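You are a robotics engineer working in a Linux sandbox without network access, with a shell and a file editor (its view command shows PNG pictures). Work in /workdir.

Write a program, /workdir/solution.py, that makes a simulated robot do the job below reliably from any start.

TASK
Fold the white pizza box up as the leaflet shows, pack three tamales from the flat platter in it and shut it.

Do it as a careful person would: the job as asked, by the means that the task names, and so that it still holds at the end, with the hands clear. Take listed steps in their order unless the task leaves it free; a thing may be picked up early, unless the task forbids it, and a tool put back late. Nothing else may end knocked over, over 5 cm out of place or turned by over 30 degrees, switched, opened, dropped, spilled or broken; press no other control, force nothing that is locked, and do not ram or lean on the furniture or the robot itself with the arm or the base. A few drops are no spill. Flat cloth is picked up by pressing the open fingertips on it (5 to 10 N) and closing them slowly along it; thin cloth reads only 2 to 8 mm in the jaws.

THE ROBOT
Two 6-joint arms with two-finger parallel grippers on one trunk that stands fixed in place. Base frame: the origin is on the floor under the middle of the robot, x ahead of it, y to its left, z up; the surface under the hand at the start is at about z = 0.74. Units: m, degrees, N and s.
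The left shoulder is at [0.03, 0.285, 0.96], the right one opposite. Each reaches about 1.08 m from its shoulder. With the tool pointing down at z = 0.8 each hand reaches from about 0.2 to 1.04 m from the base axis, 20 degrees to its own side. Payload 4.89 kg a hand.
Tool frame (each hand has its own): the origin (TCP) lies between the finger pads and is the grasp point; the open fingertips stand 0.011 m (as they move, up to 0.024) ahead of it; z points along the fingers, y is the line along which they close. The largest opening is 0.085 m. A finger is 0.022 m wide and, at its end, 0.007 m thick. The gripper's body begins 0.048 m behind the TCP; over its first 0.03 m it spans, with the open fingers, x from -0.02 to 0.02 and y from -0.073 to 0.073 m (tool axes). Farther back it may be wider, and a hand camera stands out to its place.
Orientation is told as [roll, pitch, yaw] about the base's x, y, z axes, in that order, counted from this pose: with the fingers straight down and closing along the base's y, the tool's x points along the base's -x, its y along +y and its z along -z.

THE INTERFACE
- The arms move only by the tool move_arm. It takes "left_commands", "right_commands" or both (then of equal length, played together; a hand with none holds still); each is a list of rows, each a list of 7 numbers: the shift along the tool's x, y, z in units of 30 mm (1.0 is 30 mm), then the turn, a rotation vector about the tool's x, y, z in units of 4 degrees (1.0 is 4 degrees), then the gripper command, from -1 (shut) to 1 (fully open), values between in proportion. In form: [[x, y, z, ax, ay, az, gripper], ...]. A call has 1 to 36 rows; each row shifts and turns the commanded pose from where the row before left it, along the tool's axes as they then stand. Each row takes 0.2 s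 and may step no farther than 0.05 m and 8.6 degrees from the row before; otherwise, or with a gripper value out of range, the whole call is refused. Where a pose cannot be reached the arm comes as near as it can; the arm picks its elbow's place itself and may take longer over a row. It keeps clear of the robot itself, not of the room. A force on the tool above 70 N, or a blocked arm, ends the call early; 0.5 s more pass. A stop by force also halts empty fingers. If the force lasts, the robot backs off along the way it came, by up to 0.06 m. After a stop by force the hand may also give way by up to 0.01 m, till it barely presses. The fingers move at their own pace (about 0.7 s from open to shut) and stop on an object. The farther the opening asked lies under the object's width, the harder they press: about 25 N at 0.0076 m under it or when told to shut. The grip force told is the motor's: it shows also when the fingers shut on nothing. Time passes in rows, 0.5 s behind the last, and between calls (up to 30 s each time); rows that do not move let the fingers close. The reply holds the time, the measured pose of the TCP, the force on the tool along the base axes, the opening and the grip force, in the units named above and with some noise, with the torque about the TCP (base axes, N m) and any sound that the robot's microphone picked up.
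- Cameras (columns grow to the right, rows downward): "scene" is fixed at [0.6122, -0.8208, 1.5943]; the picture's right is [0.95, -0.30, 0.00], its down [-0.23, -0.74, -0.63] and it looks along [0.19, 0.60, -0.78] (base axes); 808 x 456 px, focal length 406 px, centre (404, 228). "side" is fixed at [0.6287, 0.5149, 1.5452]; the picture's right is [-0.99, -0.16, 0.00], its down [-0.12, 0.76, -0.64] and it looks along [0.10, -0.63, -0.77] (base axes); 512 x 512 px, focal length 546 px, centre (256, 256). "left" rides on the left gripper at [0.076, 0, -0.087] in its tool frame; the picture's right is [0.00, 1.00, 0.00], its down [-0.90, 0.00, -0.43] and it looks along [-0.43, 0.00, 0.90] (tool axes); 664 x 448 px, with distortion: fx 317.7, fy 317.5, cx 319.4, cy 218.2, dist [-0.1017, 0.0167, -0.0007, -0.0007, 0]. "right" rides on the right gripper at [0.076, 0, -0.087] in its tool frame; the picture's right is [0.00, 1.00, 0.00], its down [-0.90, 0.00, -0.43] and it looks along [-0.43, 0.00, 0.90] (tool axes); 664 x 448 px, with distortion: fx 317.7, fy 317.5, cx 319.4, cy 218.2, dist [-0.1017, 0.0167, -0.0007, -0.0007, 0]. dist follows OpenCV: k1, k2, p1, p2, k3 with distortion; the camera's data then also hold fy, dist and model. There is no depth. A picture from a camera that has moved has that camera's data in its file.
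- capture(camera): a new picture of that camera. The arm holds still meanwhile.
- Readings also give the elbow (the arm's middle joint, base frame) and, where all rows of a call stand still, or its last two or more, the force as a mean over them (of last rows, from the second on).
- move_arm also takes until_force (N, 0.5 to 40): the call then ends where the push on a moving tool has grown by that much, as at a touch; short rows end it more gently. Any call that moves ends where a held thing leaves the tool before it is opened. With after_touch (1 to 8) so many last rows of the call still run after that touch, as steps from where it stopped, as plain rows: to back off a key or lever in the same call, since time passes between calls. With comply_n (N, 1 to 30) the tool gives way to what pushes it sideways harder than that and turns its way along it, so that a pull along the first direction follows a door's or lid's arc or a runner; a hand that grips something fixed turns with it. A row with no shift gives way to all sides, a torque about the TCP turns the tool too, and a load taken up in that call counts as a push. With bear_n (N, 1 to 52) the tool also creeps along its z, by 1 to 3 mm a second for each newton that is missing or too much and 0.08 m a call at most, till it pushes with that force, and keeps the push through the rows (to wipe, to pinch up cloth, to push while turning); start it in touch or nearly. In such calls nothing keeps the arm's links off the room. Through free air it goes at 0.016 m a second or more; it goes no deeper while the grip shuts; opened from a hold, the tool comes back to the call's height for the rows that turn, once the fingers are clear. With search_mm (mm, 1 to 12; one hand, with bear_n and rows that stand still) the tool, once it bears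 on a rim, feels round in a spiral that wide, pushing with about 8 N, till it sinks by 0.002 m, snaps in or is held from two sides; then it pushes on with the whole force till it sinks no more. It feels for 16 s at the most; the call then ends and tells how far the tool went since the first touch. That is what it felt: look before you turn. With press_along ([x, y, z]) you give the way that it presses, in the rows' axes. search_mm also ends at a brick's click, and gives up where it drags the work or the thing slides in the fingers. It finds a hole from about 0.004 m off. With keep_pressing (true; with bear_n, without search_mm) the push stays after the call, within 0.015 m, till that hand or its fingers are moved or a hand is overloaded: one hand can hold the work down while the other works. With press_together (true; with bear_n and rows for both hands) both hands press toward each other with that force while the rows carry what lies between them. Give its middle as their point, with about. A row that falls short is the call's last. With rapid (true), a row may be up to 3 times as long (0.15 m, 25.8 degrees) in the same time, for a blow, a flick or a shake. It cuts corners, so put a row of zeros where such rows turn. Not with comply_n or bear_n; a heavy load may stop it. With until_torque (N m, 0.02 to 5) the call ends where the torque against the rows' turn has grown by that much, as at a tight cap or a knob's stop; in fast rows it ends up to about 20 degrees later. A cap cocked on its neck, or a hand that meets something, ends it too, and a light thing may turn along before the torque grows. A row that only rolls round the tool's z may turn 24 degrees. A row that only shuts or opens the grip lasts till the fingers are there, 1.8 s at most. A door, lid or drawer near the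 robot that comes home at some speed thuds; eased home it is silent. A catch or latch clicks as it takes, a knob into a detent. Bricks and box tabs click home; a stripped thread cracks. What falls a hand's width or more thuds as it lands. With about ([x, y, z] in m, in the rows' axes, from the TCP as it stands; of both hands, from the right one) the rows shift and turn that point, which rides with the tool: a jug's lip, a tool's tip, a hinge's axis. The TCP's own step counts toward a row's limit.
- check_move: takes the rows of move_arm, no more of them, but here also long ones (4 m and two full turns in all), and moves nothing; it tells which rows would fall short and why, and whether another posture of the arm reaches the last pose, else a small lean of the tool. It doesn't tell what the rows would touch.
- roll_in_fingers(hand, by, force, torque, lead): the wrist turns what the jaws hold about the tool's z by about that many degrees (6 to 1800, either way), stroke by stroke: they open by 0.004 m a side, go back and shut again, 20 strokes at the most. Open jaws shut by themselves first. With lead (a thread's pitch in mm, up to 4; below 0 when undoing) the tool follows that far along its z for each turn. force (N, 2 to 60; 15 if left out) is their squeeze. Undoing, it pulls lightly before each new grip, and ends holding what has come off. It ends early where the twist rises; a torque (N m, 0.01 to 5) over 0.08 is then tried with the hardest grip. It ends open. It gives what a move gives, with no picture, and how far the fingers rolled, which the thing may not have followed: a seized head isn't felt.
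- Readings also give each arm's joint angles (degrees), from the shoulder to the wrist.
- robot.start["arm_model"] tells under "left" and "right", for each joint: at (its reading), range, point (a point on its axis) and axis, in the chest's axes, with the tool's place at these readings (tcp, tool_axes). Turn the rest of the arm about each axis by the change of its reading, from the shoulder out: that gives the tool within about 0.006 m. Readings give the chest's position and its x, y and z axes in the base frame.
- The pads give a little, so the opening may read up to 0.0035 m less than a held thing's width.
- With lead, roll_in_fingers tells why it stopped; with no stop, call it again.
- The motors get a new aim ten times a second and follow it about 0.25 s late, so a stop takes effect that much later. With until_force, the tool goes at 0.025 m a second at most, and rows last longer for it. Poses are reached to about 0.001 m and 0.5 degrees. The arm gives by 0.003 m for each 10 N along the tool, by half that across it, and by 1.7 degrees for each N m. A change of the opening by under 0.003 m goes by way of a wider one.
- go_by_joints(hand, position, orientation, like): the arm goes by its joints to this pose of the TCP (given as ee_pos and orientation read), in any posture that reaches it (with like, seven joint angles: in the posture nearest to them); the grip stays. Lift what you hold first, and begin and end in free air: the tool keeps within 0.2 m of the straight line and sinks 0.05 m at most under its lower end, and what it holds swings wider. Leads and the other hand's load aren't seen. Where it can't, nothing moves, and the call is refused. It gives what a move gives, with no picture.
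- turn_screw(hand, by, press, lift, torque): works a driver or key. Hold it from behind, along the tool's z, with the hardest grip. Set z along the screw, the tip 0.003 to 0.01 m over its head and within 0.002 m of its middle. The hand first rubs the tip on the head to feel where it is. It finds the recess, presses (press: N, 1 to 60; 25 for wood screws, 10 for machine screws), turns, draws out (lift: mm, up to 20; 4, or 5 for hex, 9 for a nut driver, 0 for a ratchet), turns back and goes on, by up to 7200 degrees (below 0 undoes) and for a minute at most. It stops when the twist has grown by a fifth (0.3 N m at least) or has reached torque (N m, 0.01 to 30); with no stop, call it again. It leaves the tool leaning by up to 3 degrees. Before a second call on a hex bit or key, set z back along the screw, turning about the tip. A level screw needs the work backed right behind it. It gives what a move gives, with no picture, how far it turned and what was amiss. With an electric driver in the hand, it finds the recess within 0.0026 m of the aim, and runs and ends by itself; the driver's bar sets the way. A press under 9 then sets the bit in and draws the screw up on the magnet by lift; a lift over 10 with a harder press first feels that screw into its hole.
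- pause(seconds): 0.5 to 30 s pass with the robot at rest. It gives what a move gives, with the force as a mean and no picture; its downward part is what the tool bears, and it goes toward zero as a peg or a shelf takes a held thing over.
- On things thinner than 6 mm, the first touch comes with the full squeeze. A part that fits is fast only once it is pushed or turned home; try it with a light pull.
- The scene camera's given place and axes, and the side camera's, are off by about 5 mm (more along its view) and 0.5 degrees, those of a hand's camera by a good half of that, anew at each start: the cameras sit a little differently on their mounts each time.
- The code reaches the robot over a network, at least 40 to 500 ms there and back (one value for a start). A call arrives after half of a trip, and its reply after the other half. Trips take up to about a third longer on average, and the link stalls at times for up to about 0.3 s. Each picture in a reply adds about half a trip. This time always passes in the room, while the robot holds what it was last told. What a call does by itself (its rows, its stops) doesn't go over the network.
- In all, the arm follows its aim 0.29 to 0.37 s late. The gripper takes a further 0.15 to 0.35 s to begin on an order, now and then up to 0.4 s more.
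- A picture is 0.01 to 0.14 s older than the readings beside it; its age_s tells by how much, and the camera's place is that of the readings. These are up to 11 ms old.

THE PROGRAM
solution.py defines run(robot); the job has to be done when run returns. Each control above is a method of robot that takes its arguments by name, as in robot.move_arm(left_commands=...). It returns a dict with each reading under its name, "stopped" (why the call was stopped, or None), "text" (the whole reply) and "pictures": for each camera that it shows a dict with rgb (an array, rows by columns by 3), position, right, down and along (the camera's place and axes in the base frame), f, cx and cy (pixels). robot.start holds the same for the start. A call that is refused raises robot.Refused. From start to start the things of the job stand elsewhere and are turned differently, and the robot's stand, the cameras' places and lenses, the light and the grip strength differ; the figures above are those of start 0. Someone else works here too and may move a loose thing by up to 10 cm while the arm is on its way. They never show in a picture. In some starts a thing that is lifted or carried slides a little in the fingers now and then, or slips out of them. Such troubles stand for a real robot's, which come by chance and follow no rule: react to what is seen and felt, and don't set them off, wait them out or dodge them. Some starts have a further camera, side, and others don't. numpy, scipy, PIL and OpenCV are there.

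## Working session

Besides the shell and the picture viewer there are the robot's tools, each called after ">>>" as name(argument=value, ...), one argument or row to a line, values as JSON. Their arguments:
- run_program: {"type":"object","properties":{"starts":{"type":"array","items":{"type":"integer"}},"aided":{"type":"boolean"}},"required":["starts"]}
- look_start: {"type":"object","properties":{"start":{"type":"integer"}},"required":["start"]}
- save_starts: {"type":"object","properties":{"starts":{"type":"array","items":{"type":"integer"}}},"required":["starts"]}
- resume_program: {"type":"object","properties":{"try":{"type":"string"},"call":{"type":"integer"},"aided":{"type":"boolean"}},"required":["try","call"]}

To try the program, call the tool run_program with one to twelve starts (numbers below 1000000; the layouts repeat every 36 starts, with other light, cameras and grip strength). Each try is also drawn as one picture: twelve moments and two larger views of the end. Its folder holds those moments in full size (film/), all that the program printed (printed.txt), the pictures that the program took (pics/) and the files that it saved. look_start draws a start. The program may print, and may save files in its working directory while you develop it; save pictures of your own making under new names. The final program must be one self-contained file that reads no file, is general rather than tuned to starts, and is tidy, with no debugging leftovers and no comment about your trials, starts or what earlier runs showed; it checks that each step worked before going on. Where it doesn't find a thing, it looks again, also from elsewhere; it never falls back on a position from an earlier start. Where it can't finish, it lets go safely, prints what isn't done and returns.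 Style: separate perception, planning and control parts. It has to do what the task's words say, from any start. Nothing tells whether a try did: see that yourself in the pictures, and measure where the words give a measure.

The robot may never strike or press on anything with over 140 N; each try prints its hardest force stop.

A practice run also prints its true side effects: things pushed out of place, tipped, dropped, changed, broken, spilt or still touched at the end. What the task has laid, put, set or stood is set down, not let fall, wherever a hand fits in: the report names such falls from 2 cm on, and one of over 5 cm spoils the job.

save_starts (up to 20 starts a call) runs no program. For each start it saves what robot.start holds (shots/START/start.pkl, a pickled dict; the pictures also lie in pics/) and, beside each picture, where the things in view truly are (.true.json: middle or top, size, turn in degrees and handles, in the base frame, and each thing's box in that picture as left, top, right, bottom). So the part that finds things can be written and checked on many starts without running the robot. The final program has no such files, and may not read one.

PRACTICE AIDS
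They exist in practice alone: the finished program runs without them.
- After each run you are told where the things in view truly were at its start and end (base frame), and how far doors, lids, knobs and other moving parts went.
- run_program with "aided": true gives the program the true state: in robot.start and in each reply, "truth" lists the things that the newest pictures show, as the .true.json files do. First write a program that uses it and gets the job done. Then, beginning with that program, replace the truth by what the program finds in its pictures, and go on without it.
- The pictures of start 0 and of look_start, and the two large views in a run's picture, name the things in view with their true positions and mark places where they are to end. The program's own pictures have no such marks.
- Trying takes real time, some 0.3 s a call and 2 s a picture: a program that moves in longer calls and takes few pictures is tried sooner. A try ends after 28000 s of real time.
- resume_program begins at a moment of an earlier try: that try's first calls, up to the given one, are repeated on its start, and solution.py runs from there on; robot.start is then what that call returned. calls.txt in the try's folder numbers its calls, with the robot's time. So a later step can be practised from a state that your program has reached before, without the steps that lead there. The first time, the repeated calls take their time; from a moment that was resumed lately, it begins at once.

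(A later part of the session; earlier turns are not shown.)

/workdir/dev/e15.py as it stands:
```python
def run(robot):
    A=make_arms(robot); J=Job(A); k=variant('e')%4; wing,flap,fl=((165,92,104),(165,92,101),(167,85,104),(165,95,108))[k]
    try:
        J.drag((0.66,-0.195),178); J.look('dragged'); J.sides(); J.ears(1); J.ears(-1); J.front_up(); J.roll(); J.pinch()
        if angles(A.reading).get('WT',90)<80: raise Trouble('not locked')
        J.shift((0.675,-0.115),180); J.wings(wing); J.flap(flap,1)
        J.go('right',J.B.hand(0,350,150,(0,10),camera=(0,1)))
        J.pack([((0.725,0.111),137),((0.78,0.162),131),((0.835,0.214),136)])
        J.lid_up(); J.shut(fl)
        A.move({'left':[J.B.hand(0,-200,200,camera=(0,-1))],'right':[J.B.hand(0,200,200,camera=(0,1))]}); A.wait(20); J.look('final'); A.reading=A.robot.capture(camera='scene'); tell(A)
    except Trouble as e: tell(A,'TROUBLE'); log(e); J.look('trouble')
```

View /workdir/pics/a.png

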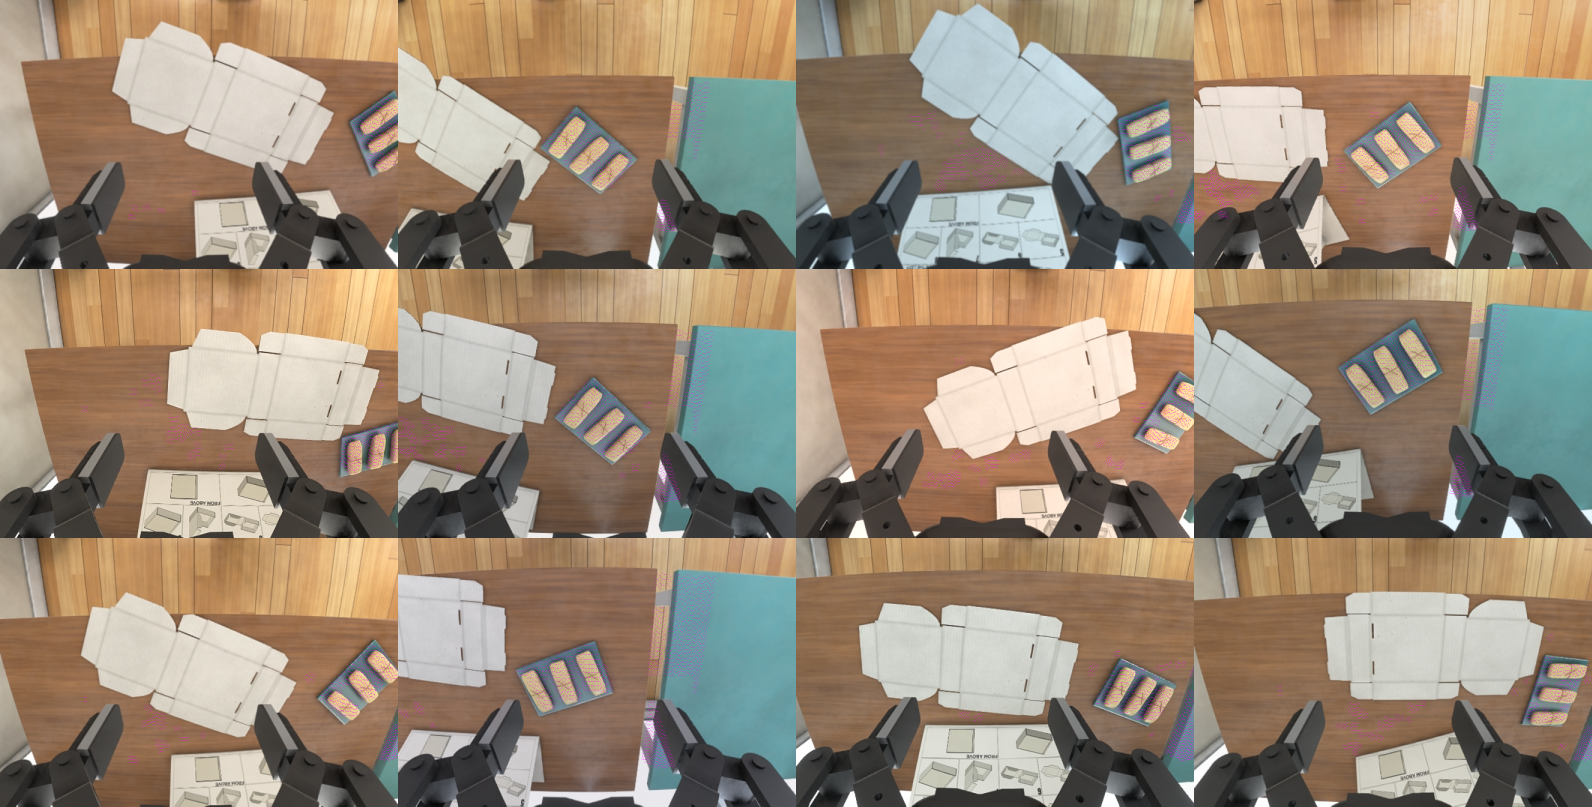

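```bash
cd /workdir; ls; wc -l src/*.py dev/job.py dev/e15.py dev/devkit.py; cat src/a_geometry.py src/b_box.py
```

```text
__pycache__
dev
last.sh
lg.sh
mk.py
mk.sh
old
pics
runs
shots
solution.py
src
start0
states.txt
summ.py
   89 src/a_geometry.py
  108 src/b_box.py
  267 src/c_perception.py
  109 src/d_control.py
  215 dev/job.py
   11 dev/e15.py
   59 dev/devkit.py
  858 total
"""Fold the pizza box, pack three tamales in it and shut it.

Parts: geometry, perception (hand cameras), planning (poses in the box's frame),
control (arm motion) and the job itself.  The box's frame is in mm: u across the
box, v from its front toward the lid, z up from the table.
"""
import re

import cv2
import numpy as np
from scipy.spatial.transform import Rotation

# ======================================================================== geometry

HANDS = ("left", "right")
TOOL_DOWN = np.diag([-1.0, 1.0, -1.0])
UP = np.array([0.0, 0.0, 1.0])
MAX_OPENING = 85.0

CARD = 3.0
SIDE_HINGE, SIDE_WIDTH = 86.5, 53.2
END_HINGE, WALL = 91.6, 53.0
EAR_HINGE = 88.1
FRONT_LENGTH = 111.0
LID_HINGE, LID_LENGTH = 144.6, 172.9
WING_HINGE, WING_WIDTH = 82.0, 45.5
FLAP_HINGE, FLAP_WIDTH = 317.5, 45.0
TAMALE = (120.0, 39.0, 23.0)


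class Trouble(Exception):
    """A step did not go as planned."""


def sind(a):
    return np.sin(np.radians(a))


def cosd(a):
    return np.cos(np.radians(a))


def wrap(a):
    return (a + 180.0) % 360.0 - 180.0


def unit(v):
    v = np.asarray(v, float)
    return v / np.linalg.norm(v)


def turn(axis, degrees):
    return Rotation.from_rotvec(unit(axis) * np.radians(degrees)).as_matrix()


def tool_axes(z, x):
    z = unit(z)
    x = unit(x - z * (x @ z))
    return np.column_stack([x, np.cross(z, x), z])


def tip_ahead(opening):
    """How far the fingertips stand ahead of the TCP (m) at an opening in mm."""
    return np.sqrt(0.0575 ** 2 - (opening / 2000 - 0.0055) ** 2) - 0.0335


class Frame:
    """A level frame on the table, with coordinates in mm."""

    def __init__(self, origin, yaw):
        self.origin = np.array(origin, float)
        self.yaw = float(yaw)
        self.axes = turn(UP, yaw)

    def point(self, uvz):
        return self.origin + np.asarray(uvz, float) @ self.axes.T / 1000

    def local(self, xyz):
        return (np.asarray(xyz, float) - self.origin) @ self.axes * 1000

    def hand(self, u, v, z, lean=(0, 0), camera=(1, 0), opening=0.0):
        """Pose (TCP, axes, opening) with the middle of the fingertips at u, v, z.

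        The hand leans toward `lean` (degrees along u and v), its camera stands toward `camera`.
        """
        along = np.array([-np.tan(np.radians(lean[0])), -np.tan(np.radians(lean[1])), -1.0])
        axes = tool_axes(self.axes @ along, self.axes @ np.array([*camera, 0.0]))
        return self.point((u, v, z)) - axes[:, 2] * tip_ahead(opening), axes, opening



# ============================================================== the box as a model

def _panels():
    """For each panel: its parent, a point on its crease, the axis it folds about and its flat outline."""
    def both_ways(half):
        return half + [(-u, v) for u, v in half[::-1]]

    def strip(u, v0, v1):
        return both_ways([(u, v0), (u, v1)])

    inner = [(83.5, -151.4), (81, -202.6), (65, -202.6), (63, -205), (33, -205), (31, -202.6)]
    ear = [(89.9, EAR_HINGE), (137.8, EAR_HINGE), (137.8, 130), (128, 148), (89.9, 148)]
    wing = [(82, 151.5), (88, 153), (99, 159), (111, 171.2), (120.3, 186.8), (127.5, 201), (127.5, 294), (82, 312)]
    side = [(SIDE_HINGE, -EAR_HINGE), (139.7, -EAR_HINGE), (139.7, EAR_HINGE), (SIDE_HINGE, EAR_HINGE)]
    panels = {
        "floor": (None, (0, 0), (1, 0), strip(SIDE_HINGE, -END_HINGE, END_HINGE)),
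        "front": ("floor", (0, -END_HINGE), (-1, 0), strip(87.8, -144.6, -END_HINGE)),
        "top": ("front", (0, -144.6), (-1, 0), strip(84, -151.4, -144.6)),
        "inner": ("top", (0, -151.4), (-1, 0), both_ways(inner)),
        "back": ("floor", (0, END_HINGE), (1, 0), strip(SIDE_HINGE, END_HINGE, LID_HINGE)),
        "lid": ("back", (0, LID_HINGE), (1, 0), strip(82.8, LID_HINGE, FLAP_HINGE)),
        "flap": ("lid", (0, FLAP_HINGE), (1, 0), both_ways([(78.2, FLAP_HINGE), (65.8, FLAP_HINGE + FLAP_WIDTH)])),
    }
    for s in (1, -1):
        panels["side", s] = ("floor", (s * SIDE_HINGE, 0), (0, -s), [(s * u, v) for u, v in side])
        panels["wing", s] = ("lid", (s * WING_HINGE, 0), (0, -s), [(s * u, v) for u, v in wing])
        for e in (1, -1):
            panels["ear", s, e] = (("side", s), (0, e * EAR_HINGE), (e, 0), [(s * u, e * v) for u, v in ear])
    return panels


PANELS = _panels()
SLOTS = [[(s * 30, -87.3), (s * 66, -87.3), (s * 66, -83), (s * 30, -83)] for s in (1, -1)]


def hangs_on(name, others):
    """Whether a panel is one of the others or is carried by one of them."""
    return name is not None and (name in others or hangs_on(PANELS[name][0], others))


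class Blank:
    """The flat card: which panel lies where, and points along the rims of both its faces."""

    CORNER, GRAIN = np.array([-150.0, -215.0]), 0.5

    def __init__(self, spacing=5.0):
        outlines = [np.array(panel[3], float) for panel in PANELS.values()]
        holes = [np.array(slot, float) for slot in SLOTS]
        self.map = np.full((1180, 600), -1, np.int16)
        for number, outline in [*enumerate(outlines), *((-1, hole) for hole in holes)]:
            cv2.fillPoly(self.map, [np.int32(np.round((outline - self.CORNER) / self.GRAIN * 16))], number, shift=4)
        rims = []
        for number, outline in [*enumerate(outlines), *((0, hole) for hole in holes)]:
            for a, b in zip(outline, np.roll(outline, -1, axis=0)):
                count = int(np.linalg.norm(b - a) / spacing)
                normal = unit([b[1] - a[1], a[0] - b[0]])
                if self.panel_at((a + b) / 2 + 1.2 * normal) == number:
                    normal = -normal
                rims += [(number, *(a + (b - a) * (i + 0.5) / count), z, *normal, 0)
                         for i in range(count) for z in (0.0, CARD)]
        rims = np.array(rims)
        self.panel, self.points, self.outward = rims[:, 0].astype(int), rims[:, 1:4], rims[:, 4:]
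        self.facing = np.outer(np.sign(self.points[:, 2] - CARD / 2), UP)
        self.is_cut = self.panel_at((self.points + 1.2 * self.outward)[:, :2]) < 0

    def panel_at(self, uv):
        cell = np.clip(np.round((uv - self.CORNER) / self.GRAIN), 0, [599, 1179]).astype(int)
        return self.map[cell[..., 1], cell[..., 0]]


BLANK = Blank()


class Box:
    """Where the box lies and how far each crease is folded (degrees)."""

    def __init__(self, frame, angles=None):
        self.frame = frame
        self.angles = {**dict.fromkeys(PANELS, 0.0), **(angles or {})}
        placed = {None: (np.eye(3), np.zeros(3))}
        for name, (parent, crease, axis, _) in PANELS.items():
            fold, pivot = turn((*axis, 0), self.angles[name]), np.array([*crease, CARD / 2])
            axes, offset = placed[parent]
            placed[name] = (axes @ fold, axes @ (pivot - fold @ pivot) + offset)
        self.axes = frame.axes @ np.array([placed[name][0] for name in PANELS])
        self.offsets = frame.point(np.array([placed[name][1] for name in PANELS]))

    def changed(self, du=0.0, dv=0.0, dyaw=0.0, angles=None):
        frame = Frame(self.frame.point((du, dv, 0)), self.frame.yaw + dyaw)
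        return Box(frame, {**self.angles, **(angles or {})})

    def directions(self, rim, flat):
        return np.einsum("nij,nj->ni", self.axes[BLANK.panel[rim]], flat[rim])

    def points(self, rim):
        return self.directions(rim, BLANK.points) / 1000 + self.offsets[BLANK.panel[rim]]

    def first_hit(self, eye, targets):
        """The panel that each ray from eye to a target meets first (-1 for none), and how far past the target (mm)."""
        start = np.einsum("pji,pj->pi", self.axes, eye - self.offsets)[:, None] * 1000
        ray = np.einsum("pji,nj->pni", self.axes, targets - eye) * 1000
        face = np.where(start[..., 2] > CARD / 2, CARD, 0.0)
        along = (face - start[..., 2]) / np.where(np.abs(ray[..., 2]) < 1e-6, 1e-6, ray[..., 2])
        hit = BLANK.panel_at(start[..., :2] + along[..., None] * ray[..., :2]) == np.arange(len(PANELS))[:, None]
        along = np.where(hit & (along > 0), along, np.inf)
        return np.where(hit.any(axis=0), along.argmin(axis=0), -1), (along.min(axis=0) - 1) * np.linalg.norm(ray[0], axis=1)
```

```bash
cd /workdir; cat src/c_perception.py
```

```text
# ====================================================================== perception

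def look_up(image, pixels):
    """Interpolated values of an image at an array of pixels; 0 outside of it."""
    flat = pixels.reshape(-1, 2)
    padded = np.zeros((len(flat) // 1000 + 1, 1000, 2), np.float32)
    padded.reshape(-1, 2)[:len(flat)] = flat
    values = cv2.remap(image, padded, None, cv2.INTER_LINEAR)
    return values.reshape(-1, *image.shape[2:])[:len(flat)].reshape(pixels.shape[:-1] + image.shape[2:])


class Lens:
    """What is learnt about a hand camera: the error of its given place (mm, degrees) and its colour cast."""

    def __init__(self):
        self.error, self.tint = np.zeros(6), np.ones(3, np.float32)


class View:
    """One picture of a hand camera, with the hand's own fingers masked out."""

    def __init__(self, picture, lens, opening):
        self.picture, self.lens = picture, lens
        self.rgb = cv2.GaussianBlur(picture["rgb"].astype(np.float32), (0, 0), 0.8) / lens.tint
        rows, columns = np.indices(self.rgb.shape[:2])
        x, y = np.abs(columns - picture["cx"]) / picture["f"], (rows - picture["cy"]) / picture["f"]
        fingers = (y > 0.04) & (x < 0.16 + 0.0045 * opening + 1.9 * np.maximum(0, y - 0.24))
        between = (y < 0.5) & (x < 0.0036 * opening - 0.05)
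        self.clear = np.float32(~fingers | between)
        red, green, blue = cv2.split(self.rgb)
        self.paleness = blue - 0.75 * red
        card = (blue > 0.8 * red) & (green < 1.25 * red) & (green > 70)
        wood = (blue < 0.72 * red) & (red > 50)
        self.cardness = (np.float32(card) - wood) * self.clear

    def camera(self, nudge=0.0):
        error = self.lens.error + nudge
        axes = np.column_stack([self.picture[key] for key in ("right", "down", "along")])
        return (self.picture["position"] + axes @ error[:3] / 1000,
                axes @ Rotation.from_rotvec(error[3:], degrees=True).as_matrix())

    def project(self, points, nudge=0.0):
        eye, axes = self.camera(nudge)
        x, y, z = np.moveaxis((points - eye) @ axes, -1, 0)
        z = np.maximum(z, 1e-3)
        x, y = x / z, y / z
        r = np.minimum(x * x + y * y, 3.0)
        k1, k2, p1, p2, k3 = self.picture.get("dist", (0, 0, 0, 0, 0))
        radial = 1 + r * (k1 + r * (k2 + r * k3))
        x, y = x * radial + 2 * p1 * x * y + p2 * (r + 2 * x * x), y * radial + 2 * p2 * x * y + p1 * (r + 2 * y * y)
        return np.stack([self.picture["cx"] + self.picture["f"] * x,
                         self.picture["cy"] + self.picture.get("fy", self.picture["f"]) * y], axis=-1)

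    def colours(self, points):
        """Red, green and blue at points in the room; 0 where the view doesn't show them."""
        pixels = self.project(points)
        return np.moveaxis(look_up(self.rgb, pixels), -1, 0) * (look_up(self.clear, pixels) > 0.99)


class Rims:
    """The places in a view where a white face of the box should end against something brown."""

    def __init__(self, view, box, panels=PANELS, anywhere=False):
        self.view = view
        eye, _ = view.camera()
        rim = np.flatnonzero(np.isin(BLANK.panel, [i for i, name in enumerate(PANELS) if name in panels]))
        points, facing = box.points(rim), box.directions(rim, BLANK.facing)
        pixels = view.project(points)
        distance = np.linalg.norm(eye - points, axis=1, keepdims=True)
        sight, pixel = (eye - points) / distance, distance / view.picture["f"]
        keep = (np.sum(sight * facing, axis=1) > 0.1) & (anywhere | (look_up(view.clear, pixels) > 0.99))
        rim, points, facing, pixels, sight, pixel = (a[keep] for a in (rim, points, facing, pixels, sight, pixel))
        edgewise = np.cross(box.directions(rim, BLANK.outward), facing)
        across = np.cross(sight, edgewise)
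        across /= np.linalg.norm(across, axis=1, keepdims=True)
        cut_width = -np.sum(across * facing, axis=1) * CARD / 1000 / pixel[:, 0] * BLANK.is_cut[rim]
        inside, _ = box.first_hit(eye, points - 1.5 * pixel * across)
        _, beyond = box.first_hit(eye, points + 2.5 * pixel * across)
        keep = (inside == BLANK.panel[rim]) & (np.isinf(beyond) | ((cut_width > 1.5) & (beyond > -1)))
        self.rim, self.points, self.across, self.pixels = rim[keep], points[keep], across[keep], pixels[keep]
        self.is_outline = np.isinf(beyond[keep])
        tangent = view.project(self.points + edgewise[keep] * 0.001) - self.pixels
        normal = tangent[:, ::-1] * (1, -1) / (np.linalg.norm(tangent, axis=1, keepdims=True) + 1e-9)
        stretch = np.sum(normal * (view.project(self.points + self.across * 0.001) - self.pixels), axis=1)
        self.normals, self.per_mm = normal * np.sign(stretch)[:, None], np.abs(stretch)

    def measure(self, reach):
        """Offsets (pixels) of the edges that the picture shows within `reach` mm, and which rims have one."""
        limit = (reach * self.per_mm + 1.0)[:, None]
        half = int(min(limit.max(initial=0), 40)) + 4
        steps = np.arange(-half, half + 1.0)
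        pixels = self.pixels[:, None] + steps[:, None] * self.normals[:, None]
        pale, clear = look_up(self.view.paleness, pixels), look_up(self.view.clear, pixels) > 0.99
        drop = pale[:, :-2] - pale[:, 2:]
        before, middle, after, steps = drop[:, :-2], drop[:, 1:-1], drop[:, 2:], steps[2:-2]
        is_edge = ((middle > 7) & (middle >= before) & (middle > after) & (pale[:, :-4] > 0)
                   & (pale[:, 4:] < 0.5 * pale[:, :-4]) & clear[:, :-4] & clear[:, 4:] & (np.abs(steps) <= limit))
        merit = is_edge * np.minimum(middle, 30) * np.exp(-(steps / limit) ** 2)
        best = np.arange(len(merit)), merit.argmax(axis=1)
        bend = np.minimum(before[best] - 2 * middle[best] + after[best], -1e-6)
        return steps[best[1]] + np.clip((before[best] - after[best]) / (2 * bend), -1, 1), is_edge[best]


class Fit:
    """Adjusts the box, its loose creases and, if asked, the lenses till its rims lie on the edges seen."""

    LENS_SPREAD = [3.0, 3.0, 3.0, 0.4, 0.4, 0.4]

    def __init__(self, views, box, loose=(), panels=PANELS, lenses=(), reaches=(7, 4, 2, 1)):
        self.views, self.box, self.panels, self.lenses = views, box, panels, list(lenses)
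        self.loose = [name for name in loose if name in panels]
        for reach in reaches:
            self._adjust(reach)
        found = np.concatenate([Rims(view, self.box, panels).measure(0.7)[1] for view in views])
        self.found, self.share = found.sum(), found.sum() / (len(found) + 4)

    def _adjust(self, reach):
        box = self.box
        variants = [box.changed(*step) for step in np.eye(3) * 0.1]
        variants += [box.changed(angles={name: box.angles[name] + 0.1}) for name in self.loose]
        slopes, offsets, scales = [], [], []
        for view in self.views:
            rims = Rims(view, box, self.panels)
            offset, found = rims.measure(reach)
            moved = [view.project(variant.points(rims.rim)) for variant in variants]
            moved += [view.project(rims.points, nudge) if lens is view.lens else rims.pixels
                      for lens in self.lenses for nudge in np.eye(6) * 0.1]
            slope = np.sum((np.array(moved) - rims.pixels) * rims.normals, axis=2).T / 0.1
            glare = np.ones(len(slope))
            slopes.append(np.column_stack([slope, glare])[found])
            offsets.append(offset[found])
            scales.append(np.hypot(0.5, rims.per_mm * np.where(BLANK.is_cut[rims.rim], 0.4, 1.2))[found])
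        slope, offset, scale = np.vstack(slopes), np.concatenate(offsets), np.concatenate(scales)
        spread = np.array([8, 8, 4] + [8] * len(self.loose) + self.LENS_SPREAD * len(self.lenses) + [0.4])
        prior = np.concatenate([np.zeros(len(variants)), *(lens.error for lens in self.lenses), [0]])
        step = np.zeros(len(spread))
        for lenience in (3 * reach, reach, 1.5, 1.5):
            weight = 0.2 / (scale ** 2 + ((offset - slope @ step) / lenience) ** 2)
            information = slope.T @ (slope * weight[:, None]) + np.diag(spread ** -2.0)
            step = np.linalg.solve(information, slope.T @ (weight * offset) - prior / spread ** 2)
        doubt = np.sqrt(np.diag(np.linalg.inv(information)))
        self.doubt = np.linalg.norm(doubt[:3] * (1, 1, 2))
        self.box = box.changed(*step[:3], {name: box.angles[name] + d for name, d in zip(self.loose, step[3:])})
        for i, lens in enumerate(self.lenses):
            lens.error = lens.error + step[len(variants) + 6 * i:][:6]


def search_pose(views, box, panels, reach, swing, step):
    """The pose within `reach` mm and `swing` degrees that has card inside the box's outline and wood outside."""
    line = np.arange(-(reach // step), reach // step + 1) * step
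    shifts = np.array([(a, b, 0.0) for a in line for b in line if np.hypot(a, b) <= reach])
    turns = np.linspace(-swing, swing, 2 * int(swing / step * 2.5) + 1)
    moves = box.frame.point(shifts)[:, None]
    scores = -0.02 / step * (np.linalg.norm(shifts, axis=1) + 3 * np.abs(turns)[:, None])
    for view in views:
        rims = Rims(view, box, panels, anywhere=True)
        chosen = np.flatnonzero(rims.is_outline)[::max(1, step // 3)]
        for sign in (1, -1):
            probes = rims.points[chosen] - sign * step / 1000 * rims.across[chosen] - box.frame.origin
            for i, angle in enumerate(turns):
                scores[i] += sign * look_up(view.cardness, view.project(moves + probes @ turn(UP, angle).T)).sum(axis=1)
    i, j = np.unravel_index(scores.argmax(), scores.shape)
    return box.changed(*shifts[j, :2], turns[i])


def search_angle(views, box, name, low, high, panels):
    """The box with one crease at the angle where the rims of these panels show best."""
    def support(candidate):
        return sum(np.sum(Rims(view, candidate, panels).measure(1.5)[1] - 0.4) for view in views)

    return max([box] + [box.changed(angles={name: angle}) for angle in np.arange(low, high, 4.0)], key=support)


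def locate_box(views, box, loose=(), unsure=None, reach=130, swing=36):
    """Fits the box near where it is thought to be.  `unsure` gives ranges for creases that may stand anywhere."""
    unsure = unsure or {}
    sure = [name for name in PANELS if not hangs_on(name, unsure)]
    fit = Fit(views, box, loose, sure)
    for searches in ([(16, 4, 4)], [(reach, swing, 18), (24, 6, 6)]):
        if fit.share > 0.8 and fit.doubt < 2:
            break
        start = box
        for search in searches:
            start = search_pose(views, start, sure, *search)
        fit = max(fit, Fit(views, start, loose, sure), key=lambda f: f.found * f.share)
    if not unsure:
        return fit
    box = fit.box
    for name, (low, high) in unsure.items():
        box = search_angle(views, box, name, low, high, [name])
    return Fit(views, box, {*loose, *unsure}, reaches=(3, 2, 1))


def learn_tint(view, box):
    """The white card tells a camera's colour cast."""
    spots = box.frame.point([(u, v, CARD) for u in range(-70, 71, 10) for v in range(-190, 350, 10)])
    colours = view.colours(spots).T
    colours = colours[(colours.min(axis=1) > 60) & (colours.max(axis=1) < 245)]
    if len(colours) > 30:
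        view.lens.tint = view.lens.tint * np.float32(np.median(colours / colours[:, 1:2], axis=0))


def table_grid(height, x0, x1, y0, y1, step):
    x, y = np.meshgrid(np.arange(x0, x1, step), np.arange(y0, y1, step))
    return np.dstack([x, y, np.full_like(x, height)])


def find_table_edge(views, height):
    """The x at which the light floor gives way to the darker table top."""
    spots = table_grid(height, 0.4, 0.85, -0.5, 0.4, 0.002)[::3]
    steps = 0.0
    for view in views:
        red, green, blue = view.colours(spots)
        shade = np.where((red > 1.25 * blue) & (red > 40), np.log(green + 5), np.nan)
        steps = steps + np.nansum(np.clip(shade[:, :-4] - shade[:, 4:], -0.3, 0.3), axis=0)
    if steps.max() < 8:
        raise Trouble("the table's edge isn't seen")
    return spots[0, steps.argmax() + 2, 0]


def is_husk(red, green, blue):
    return (green > 0.76 * red) & (green < 1.02 * red) & (blue < 0.8 * green) & (red > 50)


def find_platter(views, height, edge):
    """Points of the table that the platter, or a tamale, covers."""
    spots = table_grid(height + 0.008, edge + 0.015, 1.15, -0.55, 0.5, 0.004)
    covered = np.zeros(spots.shape[:2], np.uint8)
    for view in views:
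        red, green, blue = view.colours(spots)
        covered |= (green > 1.2 * red) & (green > 35) | is_husk(red, green, blue)
    return spots[cv2.morphologyEx(covered, cv2.MORPH_OPEN, np.ones((5, 5), np.uint8)) > 0]


def find_tamales(views, height, edge, around=None):
    """Frames at the tamales in view, with u along their length; the clearest first."""
    bounds = (edge, 1.15, -0.7, 0.5) if around is None else np.add(np.repeat(around[:2], 2), (-0.2, 0.2, -0.2, 0.2))
    spots = table_grid(height + 0.017, *bounds, 0.002)
    votes = np.zeros(spots.shape[:2], np.float32)
    for view in views:
        red, green, blue = view.colours(spots)
        votes += np.where(is_husk(red, green, blue), 1.5, -1.0) * (green > 25)
    votes = np.sign(votes) * (spots[..., 0] > edge + 0.005)
    dy, dx = (np.indices((77, 77)) - 38) * 2.0
    yaws, scores = np.arange(0, 180, 7.5), []
    for yaw in yaws:
        along, across = np.abs(dx * cosd(yaw) + dy * sind(yaw)), np.abs(dy * cosd(yaw) - dx * sind(yaw))
        outside = np.maximum(along - TAMALE[0] / 2, across - TAMALE[1] / 2)
        core, halo = outside < -3, (outside > 3) & (outside < 9)
        scores.append(cv2.filter2D(votes, -1, np.float32(core / core.sum() - halo / halo.sum()) / 2,
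                                   borderType=cv2.BORDER_CONSTANT))
    score, best = np.max(scores, axis=0), np.argmax(scores, axis=0)
    found = []
    while score.max() > 0.55:
        peak = np.unravel_index(score.argmax(), score.shape)
        frame = Frame([*spots[peak][:2], height], yaws[best[peak]])
        for _ in range(2):
            husk = frame.local(spots[votes > 0])[:, :2]
            husk = husk[np.all(np.abs(husk) < np.array(TAMALE[:2]) / 2 + 6, axis=1)]
            (uu, uv), (_, vv) = np.cov(husk.T)
            frame = Frame(frame.point((*husk.mean(axis=0), 0)), frame.yaw + np.degrees(np.arctan2(2 * uv, uu - vv)) / 2)
        found.append(frame)
        score[np.all(np.abs(frame.local(spots)[..., :2]) < (85, 28), axis=-1)] = 0
        score[peak] = 0
    return found
```

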